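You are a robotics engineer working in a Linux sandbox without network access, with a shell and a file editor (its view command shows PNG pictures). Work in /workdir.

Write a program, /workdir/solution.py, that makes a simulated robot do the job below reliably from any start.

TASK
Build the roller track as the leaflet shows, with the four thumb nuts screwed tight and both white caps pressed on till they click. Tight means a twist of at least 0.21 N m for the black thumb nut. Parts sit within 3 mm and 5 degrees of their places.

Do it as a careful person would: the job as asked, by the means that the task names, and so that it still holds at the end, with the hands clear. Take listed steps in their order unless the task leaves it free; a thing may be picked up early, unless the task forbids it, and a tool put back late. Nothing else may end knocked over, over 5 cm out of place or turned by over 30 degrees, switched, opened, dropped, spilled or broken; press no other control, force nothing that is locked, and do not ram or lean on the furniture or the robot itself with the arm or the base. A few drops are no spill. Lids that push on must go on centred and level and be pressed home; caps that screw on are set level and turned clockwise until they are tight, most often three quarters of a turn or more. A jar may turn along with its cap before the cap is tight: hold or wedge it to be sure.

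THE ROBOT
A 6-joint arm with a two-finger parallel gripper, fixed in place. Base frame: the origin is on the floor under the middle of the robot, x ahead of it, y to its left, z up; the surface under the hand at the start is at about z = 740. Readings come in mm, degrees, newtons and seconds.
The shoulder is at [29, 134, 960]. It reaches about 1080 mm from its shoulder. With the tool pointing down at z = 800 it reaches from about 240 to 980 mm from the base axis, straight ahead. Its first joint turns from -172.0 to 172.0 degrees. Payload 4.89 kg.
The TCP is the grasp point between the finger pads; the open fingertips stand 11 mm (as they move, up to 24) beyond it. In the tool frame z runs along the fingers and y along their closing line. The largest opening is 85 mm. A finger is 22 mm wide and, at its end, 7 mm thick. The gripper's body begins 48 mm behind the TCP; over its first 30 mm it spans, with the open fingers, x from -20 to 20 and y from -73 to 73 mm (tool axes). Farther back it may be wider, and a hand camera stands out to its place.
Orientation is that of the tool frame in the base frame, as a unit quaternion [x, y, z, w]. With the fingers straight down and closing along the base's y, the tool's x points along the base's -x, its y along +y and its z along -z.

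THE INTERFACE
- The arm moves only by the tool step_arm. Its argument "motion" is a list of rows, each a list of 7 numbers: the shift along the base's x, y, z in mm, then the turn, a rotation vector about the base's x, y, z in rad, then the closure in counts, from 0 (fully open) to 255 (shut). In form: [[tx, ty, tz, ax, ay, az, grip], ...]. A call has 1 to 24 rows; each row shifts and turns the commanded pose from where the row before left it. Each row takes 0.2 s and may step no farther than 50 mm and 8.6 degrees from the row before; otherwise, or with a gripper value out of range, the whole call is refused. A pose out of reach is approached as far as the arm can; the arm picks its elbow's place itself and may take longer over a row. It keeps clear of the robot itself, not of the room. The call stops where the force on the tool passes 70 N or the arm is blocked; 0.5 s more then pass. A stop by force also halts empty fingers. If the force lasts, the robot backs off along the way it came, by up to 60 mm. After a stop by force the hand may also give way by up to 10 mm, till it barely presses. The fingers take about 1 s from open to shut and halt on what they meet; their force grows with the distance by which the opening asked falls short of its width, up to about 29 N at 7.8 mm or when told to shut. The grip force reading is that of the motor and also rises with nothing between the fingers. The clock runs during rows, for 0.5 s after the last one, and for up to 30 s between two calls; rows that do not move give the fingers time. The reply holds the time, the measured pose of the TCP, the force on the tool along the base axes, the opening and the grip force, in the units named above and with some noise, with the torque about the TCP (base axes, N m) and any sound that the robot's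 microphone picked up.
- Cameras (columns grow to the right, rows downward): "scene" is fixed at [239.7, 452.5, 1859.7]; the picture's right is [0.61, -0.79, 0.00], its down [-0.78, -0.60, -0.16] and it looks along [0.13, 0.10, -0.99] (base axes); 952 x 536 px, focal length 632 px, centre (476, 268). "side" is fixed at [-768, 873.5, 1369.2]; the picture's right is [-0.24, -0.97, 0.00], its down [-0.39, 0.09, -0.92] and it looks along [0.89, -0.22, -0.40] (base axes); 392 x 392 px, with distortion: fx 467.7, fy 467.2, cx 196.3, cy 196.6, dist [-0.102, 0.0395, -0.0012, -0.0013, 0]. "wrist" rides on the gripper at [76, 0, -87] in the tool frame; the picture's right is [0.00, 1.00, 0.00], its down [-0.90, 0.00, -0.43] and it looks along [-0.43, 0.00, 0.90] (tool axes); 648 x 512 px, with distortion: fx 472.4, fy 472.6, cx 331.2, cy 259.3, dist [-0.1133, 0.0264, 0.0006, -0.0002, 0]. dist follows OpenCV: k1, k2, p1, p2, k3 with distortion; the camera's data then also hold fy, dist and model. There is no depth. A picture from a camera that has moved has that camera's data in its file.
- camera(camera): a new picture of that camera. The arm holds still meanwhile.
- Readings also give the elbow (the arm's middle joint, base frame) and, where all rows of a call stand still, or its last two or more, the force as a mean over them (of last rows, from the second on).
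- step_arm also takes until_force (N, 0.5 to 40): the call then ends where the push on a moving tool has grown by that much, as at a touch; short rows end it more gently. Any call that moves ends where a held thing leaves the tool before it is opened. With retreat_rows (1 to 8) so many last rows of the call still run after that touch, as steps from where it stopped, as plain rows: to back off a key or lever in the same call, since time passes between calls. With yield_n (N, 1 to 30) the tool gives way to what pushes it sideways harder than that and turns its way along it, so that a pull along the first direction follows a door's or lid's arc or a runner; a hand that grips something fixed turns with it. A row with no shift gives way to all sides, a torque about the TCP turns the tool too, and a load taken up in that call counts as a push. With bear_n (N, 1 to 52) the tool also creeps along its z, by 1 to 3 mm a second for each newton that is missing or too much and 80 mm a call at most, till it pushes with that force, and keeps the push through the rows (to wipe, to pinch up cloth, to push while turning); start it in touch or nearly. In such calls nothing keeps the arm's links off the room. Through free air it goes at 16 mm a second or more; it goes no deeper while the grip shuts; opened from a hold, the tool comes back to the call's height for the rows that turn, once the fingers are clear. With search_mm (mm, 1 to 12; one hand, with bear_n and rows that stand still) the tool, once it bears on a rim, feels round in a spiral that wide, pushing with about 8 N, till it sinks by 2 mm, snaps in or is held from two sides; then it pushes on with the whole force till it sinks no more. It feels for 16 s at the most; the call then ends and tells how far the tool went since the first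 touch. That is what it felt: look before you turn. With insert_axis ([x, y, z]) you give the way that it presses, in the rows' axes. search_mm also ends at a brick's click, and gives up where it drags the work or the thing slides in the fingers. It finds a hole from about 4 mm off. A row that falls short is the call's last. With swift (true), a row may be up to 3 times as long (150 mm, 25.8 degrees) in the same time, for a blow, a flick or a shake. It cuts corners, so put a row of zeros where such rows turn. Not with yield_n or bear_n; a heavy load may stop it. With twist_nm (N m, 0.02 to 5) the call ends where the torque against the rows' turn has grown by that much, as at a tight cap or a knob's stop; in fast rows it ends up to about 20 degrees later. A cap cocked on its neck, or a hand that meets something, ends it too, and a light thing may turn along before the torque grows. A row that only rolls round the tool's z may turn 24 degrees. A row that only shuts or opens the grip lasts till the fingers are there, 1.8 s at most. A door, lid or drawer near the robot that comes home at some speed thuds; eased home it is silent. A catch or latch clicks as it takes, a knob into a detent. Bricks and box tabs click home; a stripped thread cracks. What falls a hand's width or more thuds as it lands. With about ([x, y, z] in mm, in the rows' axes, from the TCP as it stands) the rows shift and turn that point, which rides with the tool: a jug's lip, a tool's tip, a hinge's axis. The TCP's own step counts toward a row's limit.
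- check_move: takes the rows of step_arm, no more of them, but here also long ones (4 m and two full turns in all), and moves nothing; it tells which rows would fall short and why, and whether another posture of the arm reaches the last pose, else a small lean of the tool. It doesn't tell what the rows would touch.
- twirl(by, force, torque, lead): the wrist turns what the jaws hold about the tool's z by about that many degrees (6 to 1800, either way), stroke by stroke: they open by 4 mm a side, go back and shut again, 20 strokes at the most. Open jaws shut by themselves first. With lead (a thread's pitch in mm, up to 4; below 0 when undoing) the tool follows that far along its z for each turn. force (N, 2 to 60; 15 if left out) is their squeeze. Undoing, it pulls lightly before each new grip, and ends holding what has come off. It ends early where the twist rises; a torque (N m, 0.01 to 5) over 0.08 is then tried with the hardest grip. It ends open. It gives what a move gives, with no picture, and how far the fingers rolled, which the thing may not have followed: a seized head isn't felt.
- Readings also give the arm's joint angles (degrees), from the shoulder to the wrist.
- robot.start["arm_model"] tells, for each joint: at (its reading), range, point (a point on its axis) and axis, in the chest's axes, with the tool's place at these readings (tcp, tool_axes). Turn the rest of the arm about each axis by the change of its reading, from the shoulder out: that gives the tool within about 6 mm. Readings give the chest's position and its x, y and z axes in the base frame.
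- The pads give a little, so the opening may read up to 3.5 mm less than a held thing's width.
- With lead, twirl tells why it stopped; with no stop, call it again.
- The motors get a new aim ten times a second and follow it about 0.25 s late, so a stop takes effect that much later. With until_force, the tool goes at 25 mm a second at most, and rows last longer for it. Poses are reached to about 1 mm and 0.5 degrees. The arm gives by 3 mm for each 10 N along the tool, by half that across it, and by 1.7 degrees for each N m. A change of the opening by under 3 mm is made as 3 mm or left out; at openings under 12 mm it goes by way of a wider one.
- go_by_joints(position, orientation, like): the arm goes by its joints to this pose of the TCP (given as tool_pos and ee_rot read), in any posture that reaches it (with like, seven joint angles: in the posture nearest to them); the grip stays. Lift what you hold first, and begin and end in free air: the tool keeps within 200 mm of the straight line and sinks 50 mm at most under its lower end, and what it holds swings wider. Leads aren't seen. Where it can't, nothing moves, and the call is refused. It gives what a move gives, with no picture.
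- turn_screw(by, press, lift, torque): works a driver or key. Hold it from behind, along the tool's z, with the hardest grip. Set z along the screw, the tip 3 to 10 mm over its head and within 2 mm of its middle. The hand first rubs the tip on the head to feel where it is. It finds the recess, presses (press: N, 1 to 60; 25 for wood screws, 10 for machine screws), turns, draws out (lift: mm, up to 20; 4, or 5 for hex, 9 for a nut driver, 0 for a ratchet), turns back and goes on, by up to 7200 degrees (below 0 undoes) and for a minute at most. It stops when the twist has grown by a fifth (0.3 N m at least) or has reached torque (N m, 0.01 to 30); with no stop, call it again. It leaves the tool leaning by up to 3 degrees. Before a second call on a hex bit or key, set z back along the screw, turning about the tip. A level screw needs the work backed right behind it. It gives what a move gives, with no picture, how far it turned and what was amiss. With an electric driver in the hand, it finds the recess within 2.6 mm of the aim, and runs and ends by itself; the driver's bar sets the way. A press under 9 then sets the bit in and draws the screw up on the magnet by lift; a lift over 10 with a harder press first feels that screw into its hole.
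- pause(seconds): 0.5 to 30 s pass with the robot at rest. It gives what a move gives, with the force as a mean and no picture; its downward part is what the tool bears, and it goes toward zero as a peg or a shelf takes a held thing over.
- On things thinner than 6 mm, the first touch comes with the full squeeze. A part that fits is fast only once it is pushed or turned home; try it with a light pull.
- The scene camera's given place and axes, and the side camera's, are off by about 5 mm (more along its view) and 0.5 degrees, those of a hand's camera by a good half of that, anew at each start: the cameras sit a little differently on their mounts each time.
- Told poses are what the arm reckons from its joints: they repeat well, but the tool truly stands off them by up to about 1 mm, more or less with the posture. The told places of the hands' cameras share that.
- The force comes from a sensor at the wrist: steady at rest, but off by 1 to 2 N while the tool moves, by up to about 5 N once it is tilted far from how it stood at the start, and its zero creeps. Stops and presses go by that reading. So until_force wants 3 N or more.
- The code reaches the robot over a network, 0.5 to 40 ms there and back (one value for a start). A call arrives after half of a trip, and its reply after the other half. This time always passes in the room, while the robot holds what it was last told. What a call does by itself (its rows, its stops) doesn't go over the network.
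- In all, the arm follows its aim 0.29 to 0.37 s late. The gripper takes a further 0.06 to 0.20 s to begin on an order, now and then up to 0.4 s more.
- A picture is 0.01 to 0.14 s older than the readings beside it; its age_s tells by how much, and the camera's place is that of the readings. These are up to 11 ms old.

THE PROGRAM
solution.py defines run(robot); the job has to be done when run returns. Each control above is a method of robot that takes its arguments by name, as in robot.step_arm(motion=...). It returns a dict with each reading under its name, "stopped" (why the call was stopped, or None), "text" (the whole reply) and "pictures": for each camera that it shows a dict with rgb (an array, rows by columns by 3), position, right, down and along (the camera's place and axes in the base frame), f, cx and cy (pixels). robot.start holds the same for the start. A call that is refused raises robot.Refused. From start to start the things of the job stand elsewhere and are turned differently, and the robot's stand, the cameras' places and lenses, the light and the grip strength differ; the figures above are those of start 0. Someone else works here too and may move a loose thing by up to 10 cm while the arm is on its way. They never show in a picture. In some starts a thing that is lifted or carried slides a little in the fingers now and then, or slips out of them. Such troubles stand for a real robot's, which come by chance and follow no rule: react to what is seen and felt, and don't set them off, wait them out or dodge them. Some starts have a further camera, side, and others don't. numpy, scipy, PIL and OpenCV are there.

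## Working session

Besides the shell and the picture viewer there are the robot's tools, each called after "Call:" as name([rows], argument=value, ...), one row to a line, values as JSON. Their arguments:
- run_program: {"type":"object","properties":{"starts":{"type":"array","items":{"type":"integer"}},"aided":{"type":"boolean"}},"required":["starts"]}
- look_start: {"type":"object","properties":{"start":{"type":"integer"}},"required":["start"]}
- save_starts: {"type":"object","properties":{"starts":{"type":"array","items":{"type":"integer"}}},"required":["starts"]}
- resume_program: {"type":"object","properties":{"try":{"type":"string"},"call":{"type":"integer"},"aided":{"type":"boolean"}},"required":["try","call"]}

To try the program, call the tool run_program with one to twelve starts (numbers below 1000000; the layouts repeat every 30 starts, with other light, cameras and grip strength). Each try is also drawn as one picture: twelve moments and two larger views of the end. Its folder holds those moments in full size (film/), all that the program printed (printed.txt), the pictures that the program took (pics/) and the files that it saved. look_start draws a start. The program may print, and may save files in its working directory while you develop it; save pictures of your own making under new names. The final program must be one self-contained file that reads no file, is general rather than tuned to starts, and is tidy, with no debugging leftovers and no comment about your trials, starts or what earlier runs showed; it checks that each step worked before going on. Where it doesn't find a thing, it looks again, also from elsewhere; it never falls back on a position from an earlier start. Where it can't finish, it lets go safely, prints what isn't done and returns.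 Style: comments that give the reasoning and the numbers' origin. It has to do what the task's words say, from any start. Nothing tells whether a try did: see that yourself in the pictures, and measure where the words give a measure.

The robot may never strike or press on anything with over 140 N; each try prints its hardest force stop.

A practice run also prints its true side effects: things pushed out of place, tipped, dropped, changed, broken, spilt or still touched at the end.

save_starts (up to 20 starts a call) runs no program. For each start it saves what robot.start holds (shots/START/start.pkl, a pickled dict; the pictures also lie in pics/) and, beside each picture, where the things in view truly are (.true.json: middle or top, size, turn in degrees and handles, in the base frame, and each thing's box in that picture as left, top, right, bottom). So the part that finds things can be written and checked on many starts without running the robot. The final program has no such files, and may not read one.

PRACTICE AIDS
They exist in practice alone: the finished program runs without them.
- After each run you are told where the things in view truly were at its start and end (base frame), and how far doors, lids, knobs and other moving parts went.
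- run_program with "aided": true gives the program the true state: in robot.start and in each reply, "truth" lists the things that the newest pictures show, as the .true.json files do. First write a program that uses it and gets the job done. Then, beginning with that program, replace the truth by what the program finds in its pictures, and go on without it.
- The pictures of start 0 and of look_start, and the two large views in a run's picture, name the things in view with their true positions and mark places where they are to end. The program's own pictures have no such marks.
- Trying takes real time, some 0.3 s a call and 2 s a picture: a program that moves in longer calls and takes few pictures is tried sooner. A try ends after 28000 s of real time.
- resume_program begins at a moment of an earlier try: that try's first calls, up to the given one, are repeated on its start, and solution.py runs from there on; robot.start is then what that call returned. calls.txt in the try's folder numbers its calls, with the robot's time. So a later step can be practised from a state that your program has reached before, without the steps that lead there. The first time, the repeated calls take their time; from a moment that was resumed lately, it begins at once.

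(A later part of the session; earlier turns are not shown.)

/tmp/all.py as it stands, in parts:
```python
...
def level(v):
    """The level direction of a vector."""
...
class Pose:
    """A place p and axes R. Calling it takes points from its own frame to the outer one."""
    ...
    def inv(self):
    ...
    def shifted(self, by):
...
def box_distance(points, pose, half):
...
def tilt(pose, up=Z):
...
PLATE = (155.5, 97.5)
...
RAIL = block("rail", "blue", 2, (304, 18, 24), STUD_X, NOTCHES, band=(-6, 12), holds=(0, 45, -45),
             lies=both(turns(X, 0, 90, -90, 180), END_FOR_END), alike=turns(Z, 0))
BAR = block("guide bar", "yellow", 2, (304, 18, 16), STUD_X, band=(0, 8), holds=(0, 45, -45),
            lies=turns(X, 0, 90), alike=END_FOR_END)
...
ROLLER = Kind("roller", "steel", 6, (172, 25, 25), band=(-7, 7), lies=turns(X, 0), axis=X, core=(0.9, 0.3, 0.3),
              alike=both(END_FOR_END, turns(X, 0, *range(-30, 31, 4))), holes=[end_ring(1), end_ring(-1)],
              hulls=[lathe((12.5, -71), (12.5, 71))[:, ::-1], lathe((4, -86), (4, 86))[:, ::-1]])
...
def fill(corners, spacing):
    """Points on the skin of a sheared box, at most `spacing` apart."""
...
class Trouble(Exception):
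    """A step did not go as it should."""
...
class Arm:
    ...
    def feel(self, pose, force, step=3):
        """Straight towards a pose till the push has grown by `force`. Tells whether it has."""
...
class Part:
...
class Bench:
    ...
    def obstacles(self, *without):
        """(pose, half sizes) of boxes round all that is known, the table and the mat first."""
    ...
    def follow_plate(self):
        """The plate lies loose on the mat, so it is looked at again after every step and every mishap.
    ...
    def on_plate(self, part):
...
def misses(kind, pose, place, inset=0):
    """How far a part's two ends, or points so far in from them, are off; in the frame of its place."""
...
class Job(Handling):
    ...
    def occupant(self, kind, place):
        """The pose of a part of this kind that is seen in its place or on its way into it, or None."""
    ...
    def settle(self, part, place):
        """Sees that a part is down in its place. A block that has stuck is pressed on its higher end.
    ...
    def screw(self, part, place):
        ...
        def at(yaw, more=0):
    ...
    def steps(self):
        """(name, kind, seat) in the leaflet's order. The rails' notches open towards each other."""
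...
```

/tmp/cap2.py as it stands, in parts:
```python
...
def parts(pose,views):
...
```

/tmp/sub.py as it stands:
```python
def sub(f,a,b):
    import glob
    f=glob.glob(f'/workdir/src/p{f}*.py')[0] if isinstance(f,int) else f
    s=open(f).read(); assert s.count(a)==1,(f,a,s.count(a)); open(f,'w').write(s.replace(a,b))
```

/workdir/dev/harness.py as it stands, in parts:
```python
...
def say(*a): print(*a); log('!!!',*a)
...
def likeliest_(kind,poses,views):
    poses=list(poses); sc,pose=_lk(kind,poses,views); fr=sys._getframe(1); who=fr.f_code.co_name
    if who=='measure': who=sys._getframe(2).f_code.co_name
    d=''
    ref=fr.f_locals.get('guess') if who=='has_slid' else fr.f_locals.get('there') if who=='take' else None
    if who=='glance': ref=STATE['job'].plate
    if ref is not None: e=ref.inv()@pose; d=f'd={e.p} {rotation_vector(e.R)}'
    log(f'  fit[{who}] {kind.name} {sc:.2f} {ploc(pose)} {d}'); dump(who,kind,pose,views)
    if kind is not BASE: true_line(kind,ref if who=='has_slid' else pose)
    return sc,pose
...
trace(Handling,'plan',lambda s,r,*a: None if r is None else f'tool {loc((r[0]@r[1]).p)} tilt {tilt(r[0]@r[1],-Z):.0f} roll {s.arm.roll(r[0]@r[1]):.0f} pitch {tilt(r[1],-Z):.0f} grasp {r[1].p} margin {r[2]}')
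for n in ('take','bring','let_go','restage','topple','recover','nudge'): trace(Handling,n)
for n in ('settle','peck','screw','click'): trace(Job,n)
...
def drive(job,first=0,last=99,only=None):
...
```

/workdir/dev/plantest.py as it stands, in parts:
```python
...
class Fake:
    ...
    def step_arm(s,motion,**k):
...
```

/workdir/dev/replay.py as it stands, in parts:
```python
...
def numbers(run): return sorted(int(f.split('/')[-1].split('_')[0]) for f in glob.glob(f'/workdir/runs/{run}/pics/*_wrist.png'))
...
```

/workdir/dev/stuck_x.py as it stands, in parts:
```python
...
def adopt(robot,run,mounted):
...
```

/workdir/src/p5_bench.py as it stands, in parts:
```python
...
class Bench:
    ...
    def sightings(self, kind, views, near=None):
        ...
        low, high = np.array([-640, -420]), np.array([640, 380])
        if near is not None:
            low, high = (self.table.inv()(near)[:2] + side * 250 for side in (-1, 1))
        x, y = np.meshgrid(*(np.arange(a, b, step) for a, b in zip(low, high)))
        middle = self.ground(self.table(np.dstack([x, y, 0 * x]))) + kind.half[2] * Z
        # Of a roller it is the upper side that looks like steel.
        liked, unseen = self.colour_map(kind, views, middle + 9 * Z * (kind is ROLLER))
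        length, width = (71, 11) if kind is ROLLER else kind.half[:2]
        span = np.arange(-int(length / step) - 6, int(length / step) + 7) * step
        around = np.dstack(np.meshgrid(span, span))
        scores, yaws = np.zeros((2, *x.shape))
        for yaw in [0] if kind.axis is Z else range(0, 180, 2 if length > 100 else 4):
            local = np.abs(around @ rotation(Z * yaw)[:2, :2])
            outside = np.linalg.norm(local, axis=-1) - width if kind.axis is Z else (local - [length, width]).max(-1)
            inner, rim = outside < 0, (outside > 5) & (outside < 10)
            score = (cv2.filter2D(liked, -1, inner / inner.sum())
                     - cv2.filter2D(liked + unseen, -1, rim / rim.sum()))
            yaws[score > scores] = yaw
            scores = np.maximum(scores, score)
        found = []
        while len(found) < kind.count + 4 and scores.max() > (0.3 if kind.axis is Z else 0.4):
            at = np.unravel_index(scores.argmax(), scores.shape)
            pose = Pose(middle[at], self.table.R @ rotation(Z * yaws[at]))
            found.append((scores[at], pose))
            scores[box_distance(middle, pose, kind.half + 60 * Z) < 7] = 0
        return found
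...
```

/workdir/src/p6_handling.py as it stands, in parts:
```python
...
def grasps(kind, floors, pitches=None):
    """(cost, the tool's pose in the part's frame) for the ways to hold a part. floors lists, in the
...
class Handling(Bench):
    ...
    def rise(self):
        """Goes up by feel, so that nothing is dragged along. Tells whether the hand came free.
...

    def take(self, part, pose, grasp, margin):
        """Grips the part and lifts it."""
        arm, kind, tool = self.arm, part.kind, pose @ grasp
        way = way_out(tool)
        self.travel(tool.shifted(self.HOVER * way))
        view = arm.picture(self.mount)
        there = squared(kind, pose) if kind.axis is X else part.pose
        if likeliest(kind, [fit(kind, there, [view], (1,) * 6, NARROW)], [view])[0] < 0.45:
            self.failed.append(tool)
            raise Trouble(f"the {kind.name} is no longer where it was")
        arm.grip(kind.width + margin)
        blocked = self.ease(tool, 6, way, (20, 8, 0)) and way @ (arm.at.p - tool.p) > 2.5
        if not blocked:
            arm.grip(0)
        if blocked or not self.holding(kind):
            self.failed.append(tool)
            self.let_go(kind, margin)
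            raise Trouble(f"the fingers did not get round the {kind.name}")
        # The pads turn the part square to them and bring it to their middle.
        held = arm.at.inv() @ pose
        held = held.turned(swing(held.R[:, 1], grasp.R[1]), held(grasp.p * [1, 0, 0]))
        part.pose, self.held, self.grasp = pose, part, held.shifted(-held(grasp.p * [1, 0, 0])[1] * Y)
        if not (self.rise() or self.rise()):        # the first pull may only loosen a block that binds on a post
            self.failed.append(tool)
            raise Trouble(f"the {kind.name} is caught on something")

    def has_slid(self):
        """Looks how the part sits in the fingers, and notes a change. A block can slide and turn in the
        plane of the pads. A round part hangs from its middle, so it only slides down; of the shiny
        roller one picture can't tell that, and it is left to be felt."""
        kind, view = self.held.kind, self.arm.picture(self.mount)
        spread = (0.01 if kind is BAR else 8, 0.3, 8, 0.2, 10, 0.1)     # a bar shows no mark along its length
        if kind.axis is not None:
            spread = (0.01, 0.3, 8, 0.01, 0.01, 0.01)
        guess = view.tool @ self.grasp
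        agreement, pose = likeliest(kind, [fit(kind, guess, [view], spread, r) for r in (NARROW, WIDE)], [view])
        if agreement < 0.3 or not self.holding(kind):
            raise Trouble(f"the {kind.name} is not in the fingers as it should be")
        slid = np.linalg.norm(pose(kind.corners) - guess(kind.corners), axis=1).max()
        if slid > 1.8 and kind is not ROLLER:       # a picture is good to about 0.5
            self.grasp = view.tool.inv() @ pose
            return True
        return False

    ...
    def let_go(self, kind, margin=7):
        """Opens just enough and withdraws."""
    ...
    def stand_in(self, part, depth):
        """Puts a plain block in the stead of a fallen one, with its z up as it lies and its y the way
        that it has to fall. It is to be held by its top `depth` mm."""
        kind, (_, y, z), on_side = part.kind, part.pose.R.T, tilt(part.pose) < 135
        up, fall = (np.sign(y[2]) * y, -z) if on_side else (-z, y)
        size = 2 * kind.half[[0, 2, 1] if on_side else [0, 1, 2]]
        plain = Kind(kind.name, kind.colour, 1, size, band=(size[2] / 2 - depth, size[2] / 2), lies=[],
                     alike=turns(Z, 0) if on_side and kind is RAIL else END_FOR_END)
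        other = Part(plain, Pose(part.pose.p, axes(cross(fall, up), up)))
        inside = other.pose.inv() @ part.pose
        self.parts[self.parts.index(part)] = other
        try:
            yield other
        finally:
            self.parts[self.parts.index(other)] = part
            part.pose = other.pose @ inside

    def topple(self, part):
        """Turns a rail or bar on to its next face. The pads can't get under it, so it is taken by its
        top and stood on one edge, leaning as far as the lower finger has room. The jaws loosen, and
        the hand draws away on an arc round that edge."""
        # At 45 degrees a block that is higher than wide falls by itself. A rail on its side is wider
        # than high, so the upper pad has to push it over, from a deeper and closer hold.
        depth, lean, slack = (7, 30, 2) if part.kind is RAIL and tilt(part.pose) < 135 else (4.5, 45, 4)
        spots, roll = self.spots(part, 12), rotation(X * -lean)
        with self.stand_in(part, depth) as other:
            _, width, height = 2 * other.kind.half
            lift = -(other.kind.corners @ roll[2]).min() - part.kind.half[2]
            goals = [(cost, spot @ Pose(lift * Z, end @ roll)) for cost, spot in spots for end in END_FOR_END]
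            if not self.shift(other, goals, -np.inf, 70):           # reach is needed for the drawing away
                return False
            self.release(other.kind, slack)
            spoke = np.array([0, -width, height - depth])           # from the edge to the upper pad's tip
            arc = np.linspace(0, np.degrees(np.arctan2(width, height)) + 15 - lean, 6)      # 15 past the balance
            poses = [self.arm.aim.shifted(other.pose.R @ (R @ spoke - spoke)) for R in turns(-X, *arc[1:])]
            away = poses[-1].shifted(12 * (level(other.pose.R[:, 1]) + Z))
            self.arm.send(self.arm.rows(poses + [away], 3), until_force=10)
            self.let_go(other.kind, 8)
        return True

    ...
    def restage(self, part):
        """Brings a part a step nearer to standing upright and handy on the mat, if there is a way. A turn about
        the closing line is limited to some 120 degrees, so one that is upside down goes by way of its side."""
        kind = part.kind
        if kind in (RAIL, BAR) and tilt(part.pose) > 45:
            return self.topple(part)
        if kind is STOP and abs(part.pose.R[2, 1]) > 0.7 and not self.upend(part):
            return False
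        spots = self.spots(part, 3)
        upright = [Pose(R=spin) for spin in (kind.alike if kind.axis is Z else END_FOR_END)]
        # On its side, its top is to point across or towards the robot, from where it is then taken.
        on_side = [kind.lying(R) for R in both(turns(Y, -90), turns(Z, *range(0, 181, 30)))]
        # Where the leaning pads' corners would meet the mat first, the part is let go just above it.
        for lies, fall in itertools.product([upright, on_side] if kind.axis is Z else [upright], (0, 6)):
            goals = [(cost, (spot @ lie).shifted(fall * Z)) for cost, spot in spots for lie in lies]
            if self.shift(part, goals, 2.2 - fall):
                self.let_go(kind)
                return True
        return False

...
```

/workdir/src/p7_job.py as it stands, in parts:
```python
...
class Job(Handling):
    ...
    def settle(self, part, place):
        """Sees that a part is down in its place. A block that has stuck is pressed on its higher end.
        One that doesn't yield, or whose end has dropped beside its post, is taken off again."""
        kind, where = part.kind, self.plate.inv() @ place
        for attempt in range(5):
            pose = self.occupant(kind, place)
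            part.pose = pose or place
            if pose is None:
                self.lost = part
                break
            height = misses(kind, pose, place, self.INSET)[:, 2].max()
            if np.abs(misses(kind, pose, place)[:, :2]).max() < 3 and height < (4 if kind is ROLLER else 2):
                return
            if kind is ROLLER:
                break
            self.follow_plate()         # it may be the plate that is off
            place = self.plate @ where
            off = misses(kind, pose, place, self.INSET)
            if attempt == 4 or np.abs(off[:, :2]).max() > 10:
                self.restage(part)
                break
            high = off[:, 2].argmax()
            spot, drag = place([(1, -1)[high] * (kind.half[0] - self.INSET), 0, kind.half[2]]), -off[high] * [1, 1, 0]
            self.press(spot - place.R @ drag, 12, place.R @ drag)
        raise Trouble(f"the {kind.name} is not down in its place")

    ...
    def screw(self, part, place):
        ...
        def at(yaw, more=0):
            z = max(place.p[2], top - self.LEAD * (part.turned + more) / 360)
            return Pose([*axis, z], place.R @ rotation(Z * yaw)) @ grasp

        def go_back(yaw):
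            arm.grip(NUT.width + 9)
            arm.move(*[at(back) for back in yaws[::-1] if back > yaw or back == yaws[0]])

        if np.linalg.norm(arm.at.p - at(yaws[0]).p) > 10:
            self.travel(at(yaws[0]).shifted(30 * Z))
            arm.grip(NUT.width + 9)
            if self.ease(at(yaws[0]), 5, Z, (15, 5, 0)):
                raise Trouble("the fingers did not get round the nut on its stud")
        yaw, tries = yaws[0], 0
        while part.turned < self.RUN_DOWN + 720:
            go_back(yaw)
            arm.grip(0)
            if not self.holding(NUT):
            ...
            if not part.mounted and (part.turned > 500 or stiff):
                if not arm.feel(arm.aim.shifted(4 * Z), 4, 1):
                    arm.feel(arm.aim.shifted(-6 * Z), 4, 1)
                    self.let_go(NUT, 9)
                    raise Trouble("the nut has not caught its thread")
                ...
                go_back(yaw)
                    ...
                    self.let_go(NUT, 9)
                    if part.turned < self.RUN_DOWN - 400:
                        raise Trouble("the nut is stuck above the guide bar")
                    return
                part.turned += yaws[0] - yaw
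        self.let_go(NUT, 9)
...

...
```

View /tmp/o.png

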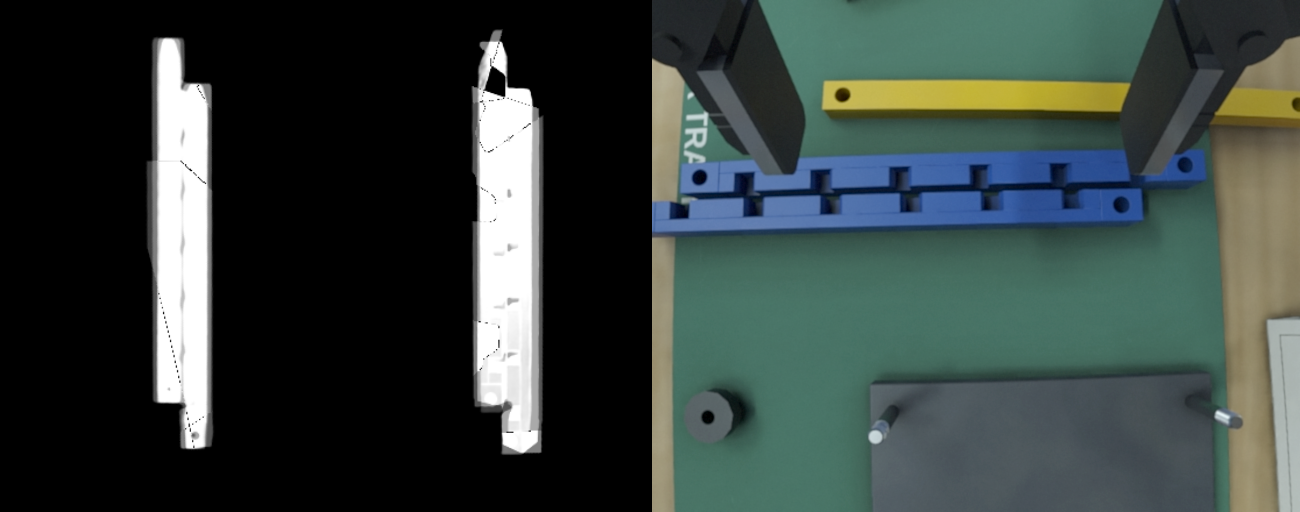

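```bash
cd /workdir && awk 'NR>=515 && NR<=600' runs/048_start277/calls.txt | tr '\n' ';'; python - <<'EOF'
import sys; sys.path.insert(0,'/workdir/dev')
from replay import *
cams=[l.split()[0] for l in open('/workdir/runs/048_start277/calls.txt') if 'camera' in l]
print(); print(list(zip(cams,numbers('048_start277')[1:]))[-24:])
EOF
python dev/mont.py /tmp/o.png 4 0.6 runs/048_start277/pics/{571,599,601,603}_wrist.png
```

```text
515 1164.6 s step_arm;516 1165.6 s step_arm;517 1167.0 s step_arm;518 1171.0 s step_arm;519 1176.5 s step_arm;520 1177.2 s step_arm;521 1177.2 s camera;522 1178.6 s step_arm;523 1179.8 s step_arm;524 1181.2 s step_arm;525 1182.5 s step_arm;526 1184.0 s step_arm;527 1185.4 s step_arm;528 1191.6 s step_arm;529 1195.2 s step_arm;530 1197.3 s step_arm;531 1202.7 s step_arm;532 1206.5 s step_arm;533 1207.8 s step_arm;534 1213.2 s step_arm;535 1216.8 s step_arm;536 1218.4 s step_arm;537 1220.6 s step_arm;538 1222.0 s step_arm;539 1223.5 s step_arm;540 1224.5 s step_arm;541 1225.3 s step_arm;542 1226.3 s step_arm;543 1228.5 s step_arm;544 1233.9 s step_arm;545 1235.1 s step_arm;546 1235.1 s camera;547 1237.6 s step_arm;548 1237.6 s camera;549 1240.2 s step_arm;550 1240.2 s camera;551 1242.9 s step_arm;552 1242.9 s camera;553 1248.3 s step_arm;554 1250.1 s step_arm;555 1251.5 s step_arm;556 1252.7 s step_arm;557 1253.7 s step_arm;558 1254.7 s step_arm;559 1256.1 s step_arm;560 1262.3 s step_arm;561 1265.9 s step_arm;562 1268.2 s step_arm;563 1273.6 s step_arm;564 1277.4 s step_arm;565 1278.8 s step_arm;566 1284.3 s step_arm;567 1288.0 s step_arm;568 1289.8 s step_arm;569 1291.2 s step_arm;570 1296.5 s step_arm;571 1300.3 s step_arm;572 1301.7 s step_arm;573 1307.2 s step_arm;574 1310.8 s step_arm;575 1312.5 s step_arm;576 1317.8 s step_arm;577 1321.7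 s step_arm;578 1323.0 s step_arm;579 1328.5 s step_arm;580 1332.9 s step_arm;581 1334.9 s step_arm;582 1340.3 s step_arm;583 1344.1 s step_arm;584 1345.5 s step_arm;585 1351.0 s step_arm;586 1354.6 s step_arm;587 1356.0 s step_arm;588 1361.4 s step_arm;589 1365.2 s step_arm;590 1366.6 s step_arm;591 1368.2 s step_arm;592 1369.6 s step_arm;593 1371.0 s step_arm;594 1372.4 s step_arm;595 1373.7 s step_arm;596 1374.9 s step_arm;597 1376.1 s step_arm;598 1377.3 s step_arm;599 1378.5 s step_arm;600 1379.7 s step_arm;
[('502', 551), ('504', 553), ('506', 555), ('508', 557), ('510', 559), ('512', 561), ('521', 571), ('546', 597), ('548', 599), ('550', 601), ('552', 603), ('613', 666), ('645', 699), ('678', 732), ('711', 766), ('735', 790), ('769', 825), ('771', 827), ('773', 829), ('798', 854), ('822', 879), ('847', 904), ('872', 930), ('897', 955)]
```

View /tmp/o.png

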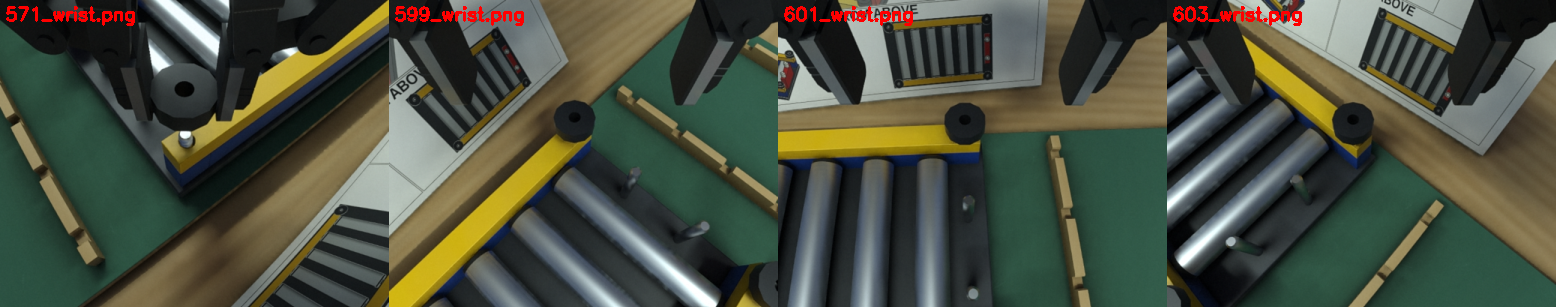

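```bash
cd /workdir && cat > solution.py <<'EOF'
import numpy as np
def run(robot):
    def show(t,r): print(t,np.round(r['tool_pos'],1),r['ft_force'],r['ft_torque'],r['opening'],r['grip_force'],r['stopped'])
    show('start',robot.start)
    show('pull',robot.step_arm(motion=[[0,0,0.8,0,0,0,255]]*5,until_force=4))
    show('rest',robot.step_arm(motion=[[0,0,0,0,0,0,255]]*2))
    show('back',robot.step_arm(motion=[[0,0,-1,0,0,0,255]]*4+[[0,0,0,0,0,0,255]]*2))
    for i in range(6): show('up',robot.step_arm(motion=[[0,0,1,0,0,0,255]]+[[0,0,0,0,0,0,255]]*2))
EOF
```

```text
(no output)
```

Call:
resume_program(try="048_start277", call=535)

```text
start 277: the program ran to its end; ended at 1228 s after 9 calls; force stops 0; side effects: rt nut3 is still touched; picture: runs/049_start277/film.png
truly, at the start (base frame, mm): notched rail middle [377.0, 759.0, 764.0], turned -135.0 degrees; guide bar middle [303.0, 840.0, 760.0], turned 45.0 degrees; notched rail middle [338.0, 798.0, 764.0], turned 45.0 degrees; guide bar middle [315.0, 900.0, 760.0], turned 46.0 degrees; track roller middle [651.0, 291.0, 766.0], turned 45.0 degrees; track roller middle [690.0, 330.0, 766.0], turned 45.0 degrees; track roller middle [729.0, 368.0, 766.0], turned 45.0 degrees; track roller middle [768.0, 407.0, 766.0], turned 45.0 degrees; track roller middle [807.0, 446.0, 766.0], turned 45.0 degrees; track roller middle [846.0, 485.0, 766.0], turned 45.0 degrees; end stop middle [547.0, 462.0, 775.0], turned 45.0 degrees; black thumb nut middle [358.0, 610.0, 760.0], turned 97.0 degrees; black thumb nut middle [389.0, 540.0, 760.0], turned -115.0 degrees; black thumb nut middle [309.0, 574.0, 754.0], turned 116.0 degrees; black thumb nut middle [448.0, 570.0, 760.0],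 turned 148.0 degrees; pin cap middle [436.0, 511.0, 760.0], turned -38.0 degrees
truly, at the end (base frame, mm): notched rail middle [632.0, 703.0, 778.0], turned -45.0 degrees; guide bar middle [631.0, 703.0, 798.0], turned -45.0 degrees; notched rail middle [511.0, 583.0, 778.0], turned 135.0 degrees; guide bar middle [512.0, 582.0, 798.0], turned -45.0 degrees; track roller middle [492.0, 722.0, 782.0], turned 135.0 degrees; track roller middle [524.0, 691.0, 782.0], turned 135.0 degrees; track roller middle [556.0, 660.0, 782.0], turned 135.0 degrees; track roller middle [588.0, 628.0, 782.0], turned 135.0 degrees; track roller middle [620.0, 596.0, 782.0], turned 135.0 degrees; track roller middle [651.0, 563.0, 782.0], turned 135.0 degrees; end stop middle [546.0, 462.0, 775.0], turned 45.0 degrees; black thumb nut middle [610.0, 483.0, 814.0], turned -155.0 degrees; black thumb nut middle [412.0, 681.0, 814.0], turned 20.0 degrees; black thumb nut middle [308.0, 574.0, 753.0], turned 114.0 degrees; black thumb nut middle [730.0, 603.0, 819.0], turned 28.0 degrees; pin cap middle [435.0, 510.0, 760.0], turned -38.0 degrees
start [730.  603.  839.3] [3.9, 0.5, 0.7] [0.3, -0.02, 0.03] 30.0 24.8 None
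pull [730.  603.  839.3] [0.1, -2.3, 0.0] [0.32, 0.01, -0.04] 30.0 25.2 stopped in row 5: the force on the tool changed by as much as was asked; the commanded pose now lies on the row's line, as far along as the tool got
rest [730.  602.9 839.3] [4.1, 1.1, 0.1] [0.33, 0.02, -0.02] 30.0 24.3 None
back [730.  602.8 839.3] [4.2, 0.5, 3.4] [0.38, 0.11, 0.03] 30.0 24.5 None
up [729.9 602.8 839.2] [3.7, 0.0, 3.9] [0.41, 0.08, 0.01] 30.0 25.2 None
up [730.  602.9 839.2] [2.7, -2.3, 3.0] [0.34, 0.06, 0.01] 30.0 24.6 None
up [730.  602.8 839.2] [3.7, 0.7, 1.6] [0.36, 0.0, -0.02] 30.0 24.7 None
up [730.  602.9 839.2] [4.5, -2.3, 0.1] [0.39, 0.08, -0.02] 30.0 24.7 None
up [729.9 602.9 839.2] [5.4, 1.4, 0.4] [0.4, 0.09, -0.03] 30.0 24.8 None
up [730.  602.9 839.3] [3.6, -1.2, -1.3] [0.39, 0.05, -0.02] 30.0 24.9 None
```

```bash
cd /workdir && cat > /tmp/e52.py <<'EOF'
import sys; sys.path.insert(0,'/tmp')
from sub import sub
# sightings
sub(5,'''            score = (cv2.filter2D(liked, -1, inner / inner.sum())
                     - cv2.filter2D(liked + unseen, -1, rim / rim.sum()))
''','''            score = (cv2.filter2D(liked, -1, inner / inner.sum())
                     - cv2.filter2D(liked + unseen, -1, rim / rim.sum()) * weight)
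''')
sub(5,'''        span = np.arange(-int(length / step) - 6''','''        weight = 0.6 if kind in (RAIL, BAR) else 1      # its twin may lie alongside and fill half of the rim
        span = np.arange(-int(length / step) - 6''')
# take -> seize + lift
sub(6,'''    def take(self, part, pose, grasp, margin):
        """Grips the part and lifts it."""
''','''    def seize(self, part, pose, grasp, margin):
        """Grips the part, after a last look whether it is still there."""
''')
sub(6,'''        if not (self.rise() or self.rise()):        # the first pull may only loosen a block that binds on a post
            self.failed.append(tool)
            raise Trouble(f"the {kind.name} is caught on something")
''','''
    def take(self, part, pose, grasp, margin):
        """Grips the part and lifts it."""
        self.seize(part, pose, grasp, margin)
        if not (self.rise() or self.rise()):        # the first pull may only loosen a block that binds on a post
            self.failed.append(pose @ grasp)
            raise Trouble(f"the {part.kind.name} is caught on something")
''')
sub(6,'''        """Puts a plain block in the stead of a fallen one, with its z up as it lies and its y the way
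        that it has to fall. It is to be held by its top `depth` mm."""
        kind, (_, y, z), on_side = part.kind, part.pose.R.T, tilt(part.pose) < 135
        up, fall = (np.sign(y[2]) * y, -z) if on_side else (-z, y)
''','''        """Puts a plain block in the stead of a real one, with its z up as it lies and its y the way
        that a fallen one has to fall. It is to be held by its top `depth` mm."""
        kind, (_, y, z), on_side = part.kind, part.pose.R.T, 45 < tilt(part.pose) < 135
        up, fall = (np.sign(y[2]) * y, -z) if on_side else (np.sign(z[2]) * z, y)
''')
sub(6,'''    def topple(self, part):
''','''    def draw_aside(self, part):
        """Slides a rail or bar away from a neighbour that leaves no room for a finger, which wants 12 mm.
        As it isn't lifted, it can be held wherever it is free, even by its very end."""
        with self.stand_in(part, 8) as other:
            kind, shifts = other.kind, np.outer(np.arange(-20, 21, 5), level(other.pose.R[:, 1]))
            skins = other.pose(fill(kind.corners, 6)) + shifts[:, None]
            room = np.min([box_distance(skins, *solid) for solid in self.obstacles(other)[2:]], (0, 2))
            now, shift = room[len(room) // 2], shifts[room.argmax()]
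            goals = [(0, other.pose.shifted(shift) @ Pose(R=spin)) for spin in kind.alike]
            ways = [(cost + abs(along) / 5, grasp.shifted(along * X))
                    for cost, grasp in grasps(kind, [(Z, 2.2)], (0, 25, -25)) for along in range(-150, 151, 10)]
            plan = now < min(12, room.max() - 3) and self.plan(other, goals, 30, ways=ways)
            if plan:
                self.seize(other, *plan)
                self.arm.feel(self.arm.aim.shifted(shift), 8)
                self.let_go(kind)
        return bool(plan)

    def topple(self, part):
''')
sub(6,'''        if kind in (RAIL, BAR) and tilt(part.pose) > 45:
            return self.topple(part)
''','''        if kind in (RAIL, BAR) and not self.on_plate(part) and self.draw_aside(part):
            return True
        if kind in (RAIL, BAR) and tilt(part.pose) > 45:
            return self.topple(part)
''')
# nuts
sub(7,'''        if np.linalg.norm(arm.at.p - at(yaws[0]).p) > 10:
            self.travel''','''        if np.linalg.norm(arm.at.p - at(yaws[0]).p) > 10:       # back after trouble: its height tells how far it is on
            part.turned = max(part.turned, 360 * (top - part.pose.p[2]) / self.LEAD)
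            self.travel''')
sub(7,'''                if not arm.feel(arm.aim.shifted(4 * Z), 4, 1):
                    arm.feel(arm.aim.shifted(-6 * Z), 4, 1)
''','''                # A light pull. The outstretched arm is soft, so the nut counts as loose only if it comes up.
                height = arm.at.p[2]
                if not arm.feel(arm.aim.shifted(6 * Z), 4, 1) and arm.at.p[2] - height > 2.5:
                    arm.feel(arm.aim.shifted(-8 * Z), 4, 1)
''')
sub(7,'''                    if part.turned < self.RUN_DOWN - 400:
                        raise Trouble("the nut is stuck above the guide bar")
                    return
''','''                    if part.turned < self.RUN_DOWN - 400:       # it may be stuck above the guide bar
                        self.settle(part, place)
                    return
''')
sub(7,'''            if kind is ROLLER:
                break
            self.follow_plate()''','''            if kind.axis is not None:
                break
            self.follow_plate()''')
EOF
python /tmp/e52.py && ./build final && python /tmp/r294.py | head -12
sed -i "s/for n in ('take','bring'/for n in ('seize','draw_aside','take','bring'/; s/if who=='take' else None/if who=='seize' else None/" dev/harness.py
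cat > solution.py <<'EOF'
import sys; sys.path.insert(0,'/workdir/dev')
from stuck_x import *
def run(robot):
    job=adopt(robot,'048_start294',0); job.stale=True
    drive(job,0,1)
EOF
```

```text
1689 solution.py
overview
0.73 [-252.  -90.   -2.] [ 0.  0. 90.]
0.72 [-276.  -50.   -2.] [ 0.  0. 90.]
close
0.68 [-280.  -54.   -2.] [ 0.  0. 90.]
0.62 [-250.  -94.   -2.] [ 0.  0. 90.]
0.4 [-280.  148.  -14.] [ 0.  0. 90.]
  rail [-252.78  -94.31   -1.33] [ 0.66  0.48 89.9 ]
  rail [-275.04  -55.46   -1.22] [ 0.27  0.2  89.98]
  guide bar [-450.6    23.95   -9.7 ] [ -5.14  -1.53 107.35]
  guide bar [-320.15   26.65   -4.98] [ 1.71  1.48 88.14]
  end stop [ 109.8  -145.58    9.86] [ 0.32 -0.58 -0.16]
```

Call:
resume_program(try="048_start294", call=50)

```text
start 294: the program ran to its end; ended at 421 s after 113 calls; force stops 0; side effects: none; picture: runs/050_start294/film.png
truly, at the start (base frame, mm): notched rail middle [412.0, 723.0, 764.0], turned -135.0 degrees; guide bar middle [400.0, 852.0, 760.0], turned 43.0 degrees; notched rail middle [373.0, 762.0, 764.0], turned 45.0 degrees; guide bar middle [305.0, 942.0, 757.0], turned -118.0 degrees; track roller middle [687.0, 255.0, 766.0], turned 45.0 degrees; track roller middle [726.0, 294.0, 766.0], turned 45.0 degrees; track roller middle [764.0, 333.0, 766.0], turned 45.0 degrees; track roller middle [803.0, 372.0, 766.0], turned 45.0 degrees; track roller middle [842.0, 411.0, 766.0], turned 45.0 degrees; track roller middle [881.0, 450.0, 766.0], turned 45.0 degrees; end stop middle [582.0, 426.0, 775.0], turned 45.0 degrees; black thumb nut middle [508.0, 508.0, 760.0], turned -43.0 degrees; black thumb nut middle [374.0, 568.0, 760.0], turned -159.0 degrees; black thumb nut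 middle [457.0, 425.0, 753.0], turned 127.0 degrees; black thumb nut middle [515.0, 438.0, 760.0], turned -45.0 degrees; pin cap middle [607.0, 339.0, 760.0], turned -154.0 degrees
truly, at the end (base frame, mm): notched rail middle [667.0, 667.0, 778.0], turned -45.0 degrees; guide bar middle [400.0, 852.0, 760.0], turned 43.0 degrees; notched rail middle [547.0, 546.0, 778.0], turned 135.0 degrees; guide bar middle [305.0, 942.0, 757.0], turned -118.0 degrees; track roller middle [687.0, 255.0, 766.0], turned 45.0 degrees; track roller middle [726.0, 294.0, 766.0], turned 45.0 degrees; track roller middle [764.0, 333.0, 766.0], turned 45.0 degrees; track roller middle [803.0, 372.0, 766.0], turned 45.0 degrees; track roller middle [842.0, 411.0, 766.0], turned 45.0 degrees; track roller middle [881.0, 450.0, 766.0], turned 45.0 degrees; end stop middle [582.0, 426.0, 775.0], turned 45.0 degrees; black thumb nut middle [508.0, 508.0, 760.0], turned -43.0 degrees; black thumb nut middle [374.0, 568.0, 760.0], turned -159.0 degrees; black thumb nut middle [457.0, 425.0, 753.0], turned 126.0 degrees; black thumb nut middle [515.0, 438.0, 760.0], turned -45.0 degrees; pin cap middle [607.0, 339.0, 760.0], turned -154.0 degrees
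all done
```

```bash
cd /workdir && awk '/> restage/{f=1} f{print; n++} n>55{exit}' runs/050_start294/log.txt | cut -c1-200
```

```text
> restage rail
> draw_aside rail
> plan rail  30
< plan [1.5s] tool [-253.24 -224.13   25.23] tilt 0 roll 15 pitch 0 grasp [-130.      0.     27.43] margin 16
> seize rail   16
   #31 t232/133 13  at [-253.3 -224.4   70.6] F [-0.4  0.6  0.2] T [-0.06 -0.06  0.03] op 84.8/0 
  fit[seize] rail 0.97 [-253.72  -94.23   -1.08] [ 0.08 -0.05 89.9 ] d=[-0.13  0.6   0.99] [-0.27 -0.02  0.01]
   #33 t234/135 2  at [-253.3 -224.4   70.6] F [-0.3  0.4 -0.2] T [-0.06 -0.03  0.02] op 34.4/0 
   #34 t236/135 7 {'until_force': 6} at [-253.1 -225.    45. ] F [-0.8 -0.1  0.2] T [ 0.01 -0.1   0.01] op 34.4/0 
   #35 t238/136 3 {'until_force': 6} at [-253.1 -224.7   33.5] F [ 0.   0.1 -0.4] T [-0.02 -0.01  0.01] op 34.4/0 
   #36 t239/136 3 {'until_force': 6} at [-253.5 -224.6   25.4] F [-0.4 -0.5 -0.1] T [ 0.08 -0.06  0.04] op 34.4/0 
   #37 t240/137 2  at [-253.6 -224.7   25.5] F [-0.5 -0.7  0. ] T [0.25 0.01 0.05] op 18.0/27 
   #38 t242/140 7 {'until_force': 8} at [-233.8 -224.3   25.6] F [-1.8 -0.8  0.4] T [-0.16 -0.06  0.  ] op 18.0/27 
> let_go rail
   #39 t244/141 2  at [-233.6 -224.3   25.6] F [-0.7 -0.2 -0.2] T [ 0.02 -0.08  0.01] op 24.8/0 
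   #40 t245/141 3 {'until_force': 8} at [-233.7 -224.6   49.6] F [-0.1  0.1 -0.6] T [-0.01 -0.04  0.  ] op 24.8/0 
> inspect rail
   #41 t246/142 3  at [-233.6 -224.5   95.7] F [-0.5 -0.5 -0.6] T [ 0.07 -0.07  0.  ] op 24.8/0 
   #42 t248/142 2  at [-233.6 -224.5   95.6] F [-0.5 -0.5 -0.8] T [ 0.08 -0.04  0.  ] op 85.2/0 
   #43 t252/144 18  at [-166.3 -145.1  142. ] F [-0.4 -0.2 -0.3] T [ 0.04 -0.09  0.01] op 85.2/0 
   #45 t255/145 7  at [-229.   -40.5  157.4] F [-0.8  0.   0.3] T [ 0.05 -0.12  0.03] op 85.2/0 
   #47 t260/147 24  at [-306.2 -136.5  134.1] F [-0.5 -0.1 -0.9] T [ 0.04 -0.09  0.01] op 85.2/0 
   #48 t261/147 1  at [-306.2 -136.6  134. ] F [-0.5 -0.1 -0.7] T [ 0.01 -0.1   0.01] op 85.2/0 
  fit[inspect] rail 0.88 [-233.34  -93.71   -1.94] [ 0.14  0.11 90.04] 
  fit[inspect] rail 0.88 [-233.34  -93.71   -1.94] [ 0.14  0.11 90.04] 
< inspect [23.1s] True [-233.34  -93.71   -1.94] [ 0.14  0.11 90.04]
> plan rail  15 3 
< plan [0.4s] tool [-233.29  -93.72   15.49] tilt 0 roll 11 pitch 0 grasp [ 0.    0.   17.43] margin 16
> take rail   16
> seize rail   16
   #50 t281/171 14  at [-232.9  -93.4   60.6] F [ 0.   0.4 -0.1] T [-0.04 -0.01  0.01] op 85.2/0 
  fit[seize] rail 0.94 [-233.61  -94.41   -1.55] [ 0.19 -0.17 90.01] d=[-0.7   0.27  0.39] [-0.15 -0.2  -0.03]
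   #52 t283/173 2  at [-233.1  -93.6   59.9] F [-0.5  0.2 -0. ] T [ 0.01 -0.07  0.02] op 33.6/0 
   #53 t285/174 7 {'until_force': 6} at [-233.7  -93.2   34.8] F [-0.2 -0.2  0.1] T [ 0.06 -0.04  0.02] op 33.6/0 
   #54 t286/175 3 {'until_force': 6} at [-233.4  -94.3   23.2] F [-0.7  0.1  0.1] T [ 0.01 -0.11  0.01] op 33.6/0 
   #55 t287/176 2 {'until_force': 6} at [-233.4  -93.7   14.9] F [-0.5 -0.4 -0.4] T [ 0.06 -0.08  0.05] op 33.6/0 
   #56 t289/178 2  at [-233.5  -93.4   15.8] F [-0.2 -0.2 -0.1] T [-0.32 -0.08  0.04] op 18.0/27 
   #57 t293/181 5 {'until_force': 8} at [-233.8  -94.3  102.8] F [ 0.2 -0.2 -2.6] T [0.04 0.01 0.  ] op 18.0/27 
> bring  15
   #58 t298/185 19  at [-0.4 84.8 93.8] F [-0.6 -0.3 -1.9] T [ 0.06 -0.11  0.01] op 18.0/27 
  fit[has_slid] rail 0.89 [-0.63 84.76 75.46] [ -0.32   0.26 179.83] d=[ 0.81  0.06 -0.23] [-0.01  0.26  0.08]
   #60 t299/187 2 {'until_force': 5} at [-0.4 85.2 86.7] F [-0.6 -0.1 -1.7] T [ 0.04 -0.07  0.02] op 18.0/27 
   #61 t300/188 2 {'until_force': 5} at [-0.3 85.1 82. ] F [-0.8 -0.4 -1.7] T [ 0.07 -0.14  0.02] op 18.0/27 
   #62 t303/190 23 {'until_force': 4} at [-0.4 85.1 61.4] F [-0.4 -0.3 -1.7] T [ 0.05 -0.06  0.01] op 18.0/27 stopped in row 11: FORCE
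   #63 t304/191 14 {'until_force': 4} at [-0.5 85.  60.6] F [-0.6 -0.4 -2. ] T [ 0.05 -0.13  0.02] op 18.0/27 stopped in row 3: FORCE
   #64 t311/201 3 {'bear_n': 10, 'search_mm': 4} at [-0.7 85.  29.7] F [-1.2 -0.4  4.2] T [ 0.04 -0.25  0.  ] op 18.0/27 the tool went since the first touch: [-0.2, -0.6, -27.0] | stopped in row 3: it
> let_go rail 10
   #65 t313/202 2  at [-0.6 85.  29.7] F [-0.5 -0.2  0.2] T [ 0.05 -0.05  0.  ] op 28.4/0 
   #66 t314/203 3 {'until_force': 8} at [-0.4 84.8 54.2] F [-0.2  0.1 -0.9] T [-0.02 -0.04  0.  ] op 28.4/0 
> settle rail 
> occupant rail 
   #67 t315/203 2  at [-0.6 85.  97.4] F [-0.3 -0.3 -0.1] T [ 0.06 -0.06 -0.01] op 28.4/0 
   #68 t317/204 2  at [-0.6 85.  96.5] F [-0.2 -0.1 -0.6] T [ 0.06 -0.05  0.01] op 85.2/0 
   #69 t321/205 16  at [ 48.8  17.3 157.2] F [-0.4 -0.2 -0.8] T [ 0.04 -0.12  0.01] op 85.2/0 
   #71 t323/207 6  at [-48.1  36.1 164.6] F [-0.5 -0.8 -0.3] T [ 0.1  -0.03  0.02] op 85.2/0 
   #73 t328/209 24  at [ 46.4   6.6 144.1] F [-1.1 -0.6 -1.7] T [ 0.21 -0.01 -0.16] op 85.2/0 
```

```bash
cd /workdir && cat > /tmp/e53.py <<'EOF'
import sys; sys.path.insert(0,'/tmp')
from sub import sub
sub(5,'''        return (np.abs(self.plate.inv()(part.pose.p)[:2]) < PLATE).all()
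''','''        spine = part.pose(np.outer((-0.9, 0, 0.9), X * part.kind.half[0]))
        return (np.abs(self.plate.inv()(spine)[:, :2]) < PLATE).all(1).any()
''')
EOF
python /tmp/e53.py && ./build final
cat > solution.py <<'EOF'
import sys; sys.path.insert(0,'/workdir/dev')
from stuck_x import *
def run(robot):
    job=adopt(robot,'048_start277',12)
    name,kind,where=job.steps()[12]; place=job.plate@where
    for k in range(2):
        pose=job.occupant(kind,place); part=Part(kind,pose); job.parts=job.parts[:12]+[part]
        say('seen height',misses(kind,pose,place)[0])
        job.screw(part,place); say('turned',part.turned)
    job.settle(part,place); say('settled')
EOF
```

```text
1690 solution.py
```

Call:
resume_program(try="048_start277", call=546)

```text
start 277: the program ran to its end; ended at 1436 s after 94 calls; force stops 0; side effects: none; picture: runs/051_start277/film.png
truly, at the start (base frame, mm): notched rail middle [377.0, 759.0, 764.0], turned -135.0 degrees; guide bar middle [303.0, 840.0, 760.0], turned 45.0 degrees; notched rail middle [338.0, 798.0, 764.0], turned 45.0 degrees; guide bar middle [315.0, 900.0, 760.0], turned 46.0 degrees; track roller middle [651.0, 291.0, 766.0], turned 45.0 degrees; track roller middle [690.0, 330.0, 766.0], turned 45.0 degrees; track roller middle [729.0, 368.0, 766.0], turned 45.0 degrees; track roller middle [768.0, 407.0, 766.0], turned 45.0 degrees; track roller middle [807.0, 446.0, 766.0], turned 45.0 degrees; track roller middle [846.0, 485.0, 766.0], turned 45.0 degrees; end stop middle [547.0, 462.0, 775.0], turned 45.0 degrees; black thumb nut middle [358.0, 610.0, 760.0], turned 97.0 degrees; black thumb nut middle [389.0, 540.0, 760.0], turned -115.0 degrees; black thumb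 nut middle [309.0, 574.0, 754.0], turned 116.0 degrees; black thumb nut middle [448.0, 570.0, 760.0], turned 148.0 degrees; pin cap middle [436.0, 511.0, 760.0], turned -38.0 degrees
truly, at the end (base frame, mm): notched rail middle [632.0, 703.0, 778.0], turned -45.0 degrees; guide bar middle [631.0, 703.0, 798.0], turned -45.0 degrees; notched rail middle [511.0, 583.0, 778.0], turned 135.0 degrees; guide bar middle [512.0, 582.0, 798.0], turned -45.0 degrees; track roller middle [492.0, 723.0, 782.0], turned 135.0 degrees; track roller middle [524.0, 692.0, 782.0], turned 135.0 degrees; track roller middle [556.0, 660.0, 782.0], turned 135.0 degrees; track roller middle [588.0, 628.0, 782.0], turned 135.0 degrees; track roller middle [620.0, 596.0, 782.0], turned 135.0 degrees; track roller middle [651.0, 563.0, 782.0], turned 135.0 degrees; end stop middle [546.0, 462.0, 775.0], turned 45.0 degrees; black thumb nut middle [610.0, 483.0, 814.0], turned -154.0 degrees; black thumb nut middle [412.0, 681.0, 814.0], turned 20.0 degrees; black thumb nut middle [308.0, 574.0, 753.0], turned 114.0 degrees; black thumb nut middle [730.0, 603.0, 814.0], turned -100.0 degrees; pin cap middle [435.0, 511.0, 760.0], turned -38.0 degrees
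seen height [-0.07 -0.36  5.49]
turned 2149.236309581287
seen height [-0.24 -0.22 -0.04]
turned 2193.995226968287
settled
```

```bash
cd /workdir && ./build final && cp solution.py /tmp/all.py && python dev/unused.py; cp solution.py /tmp/final_052.py
```

```text
1690 solution.py
unused def run
```

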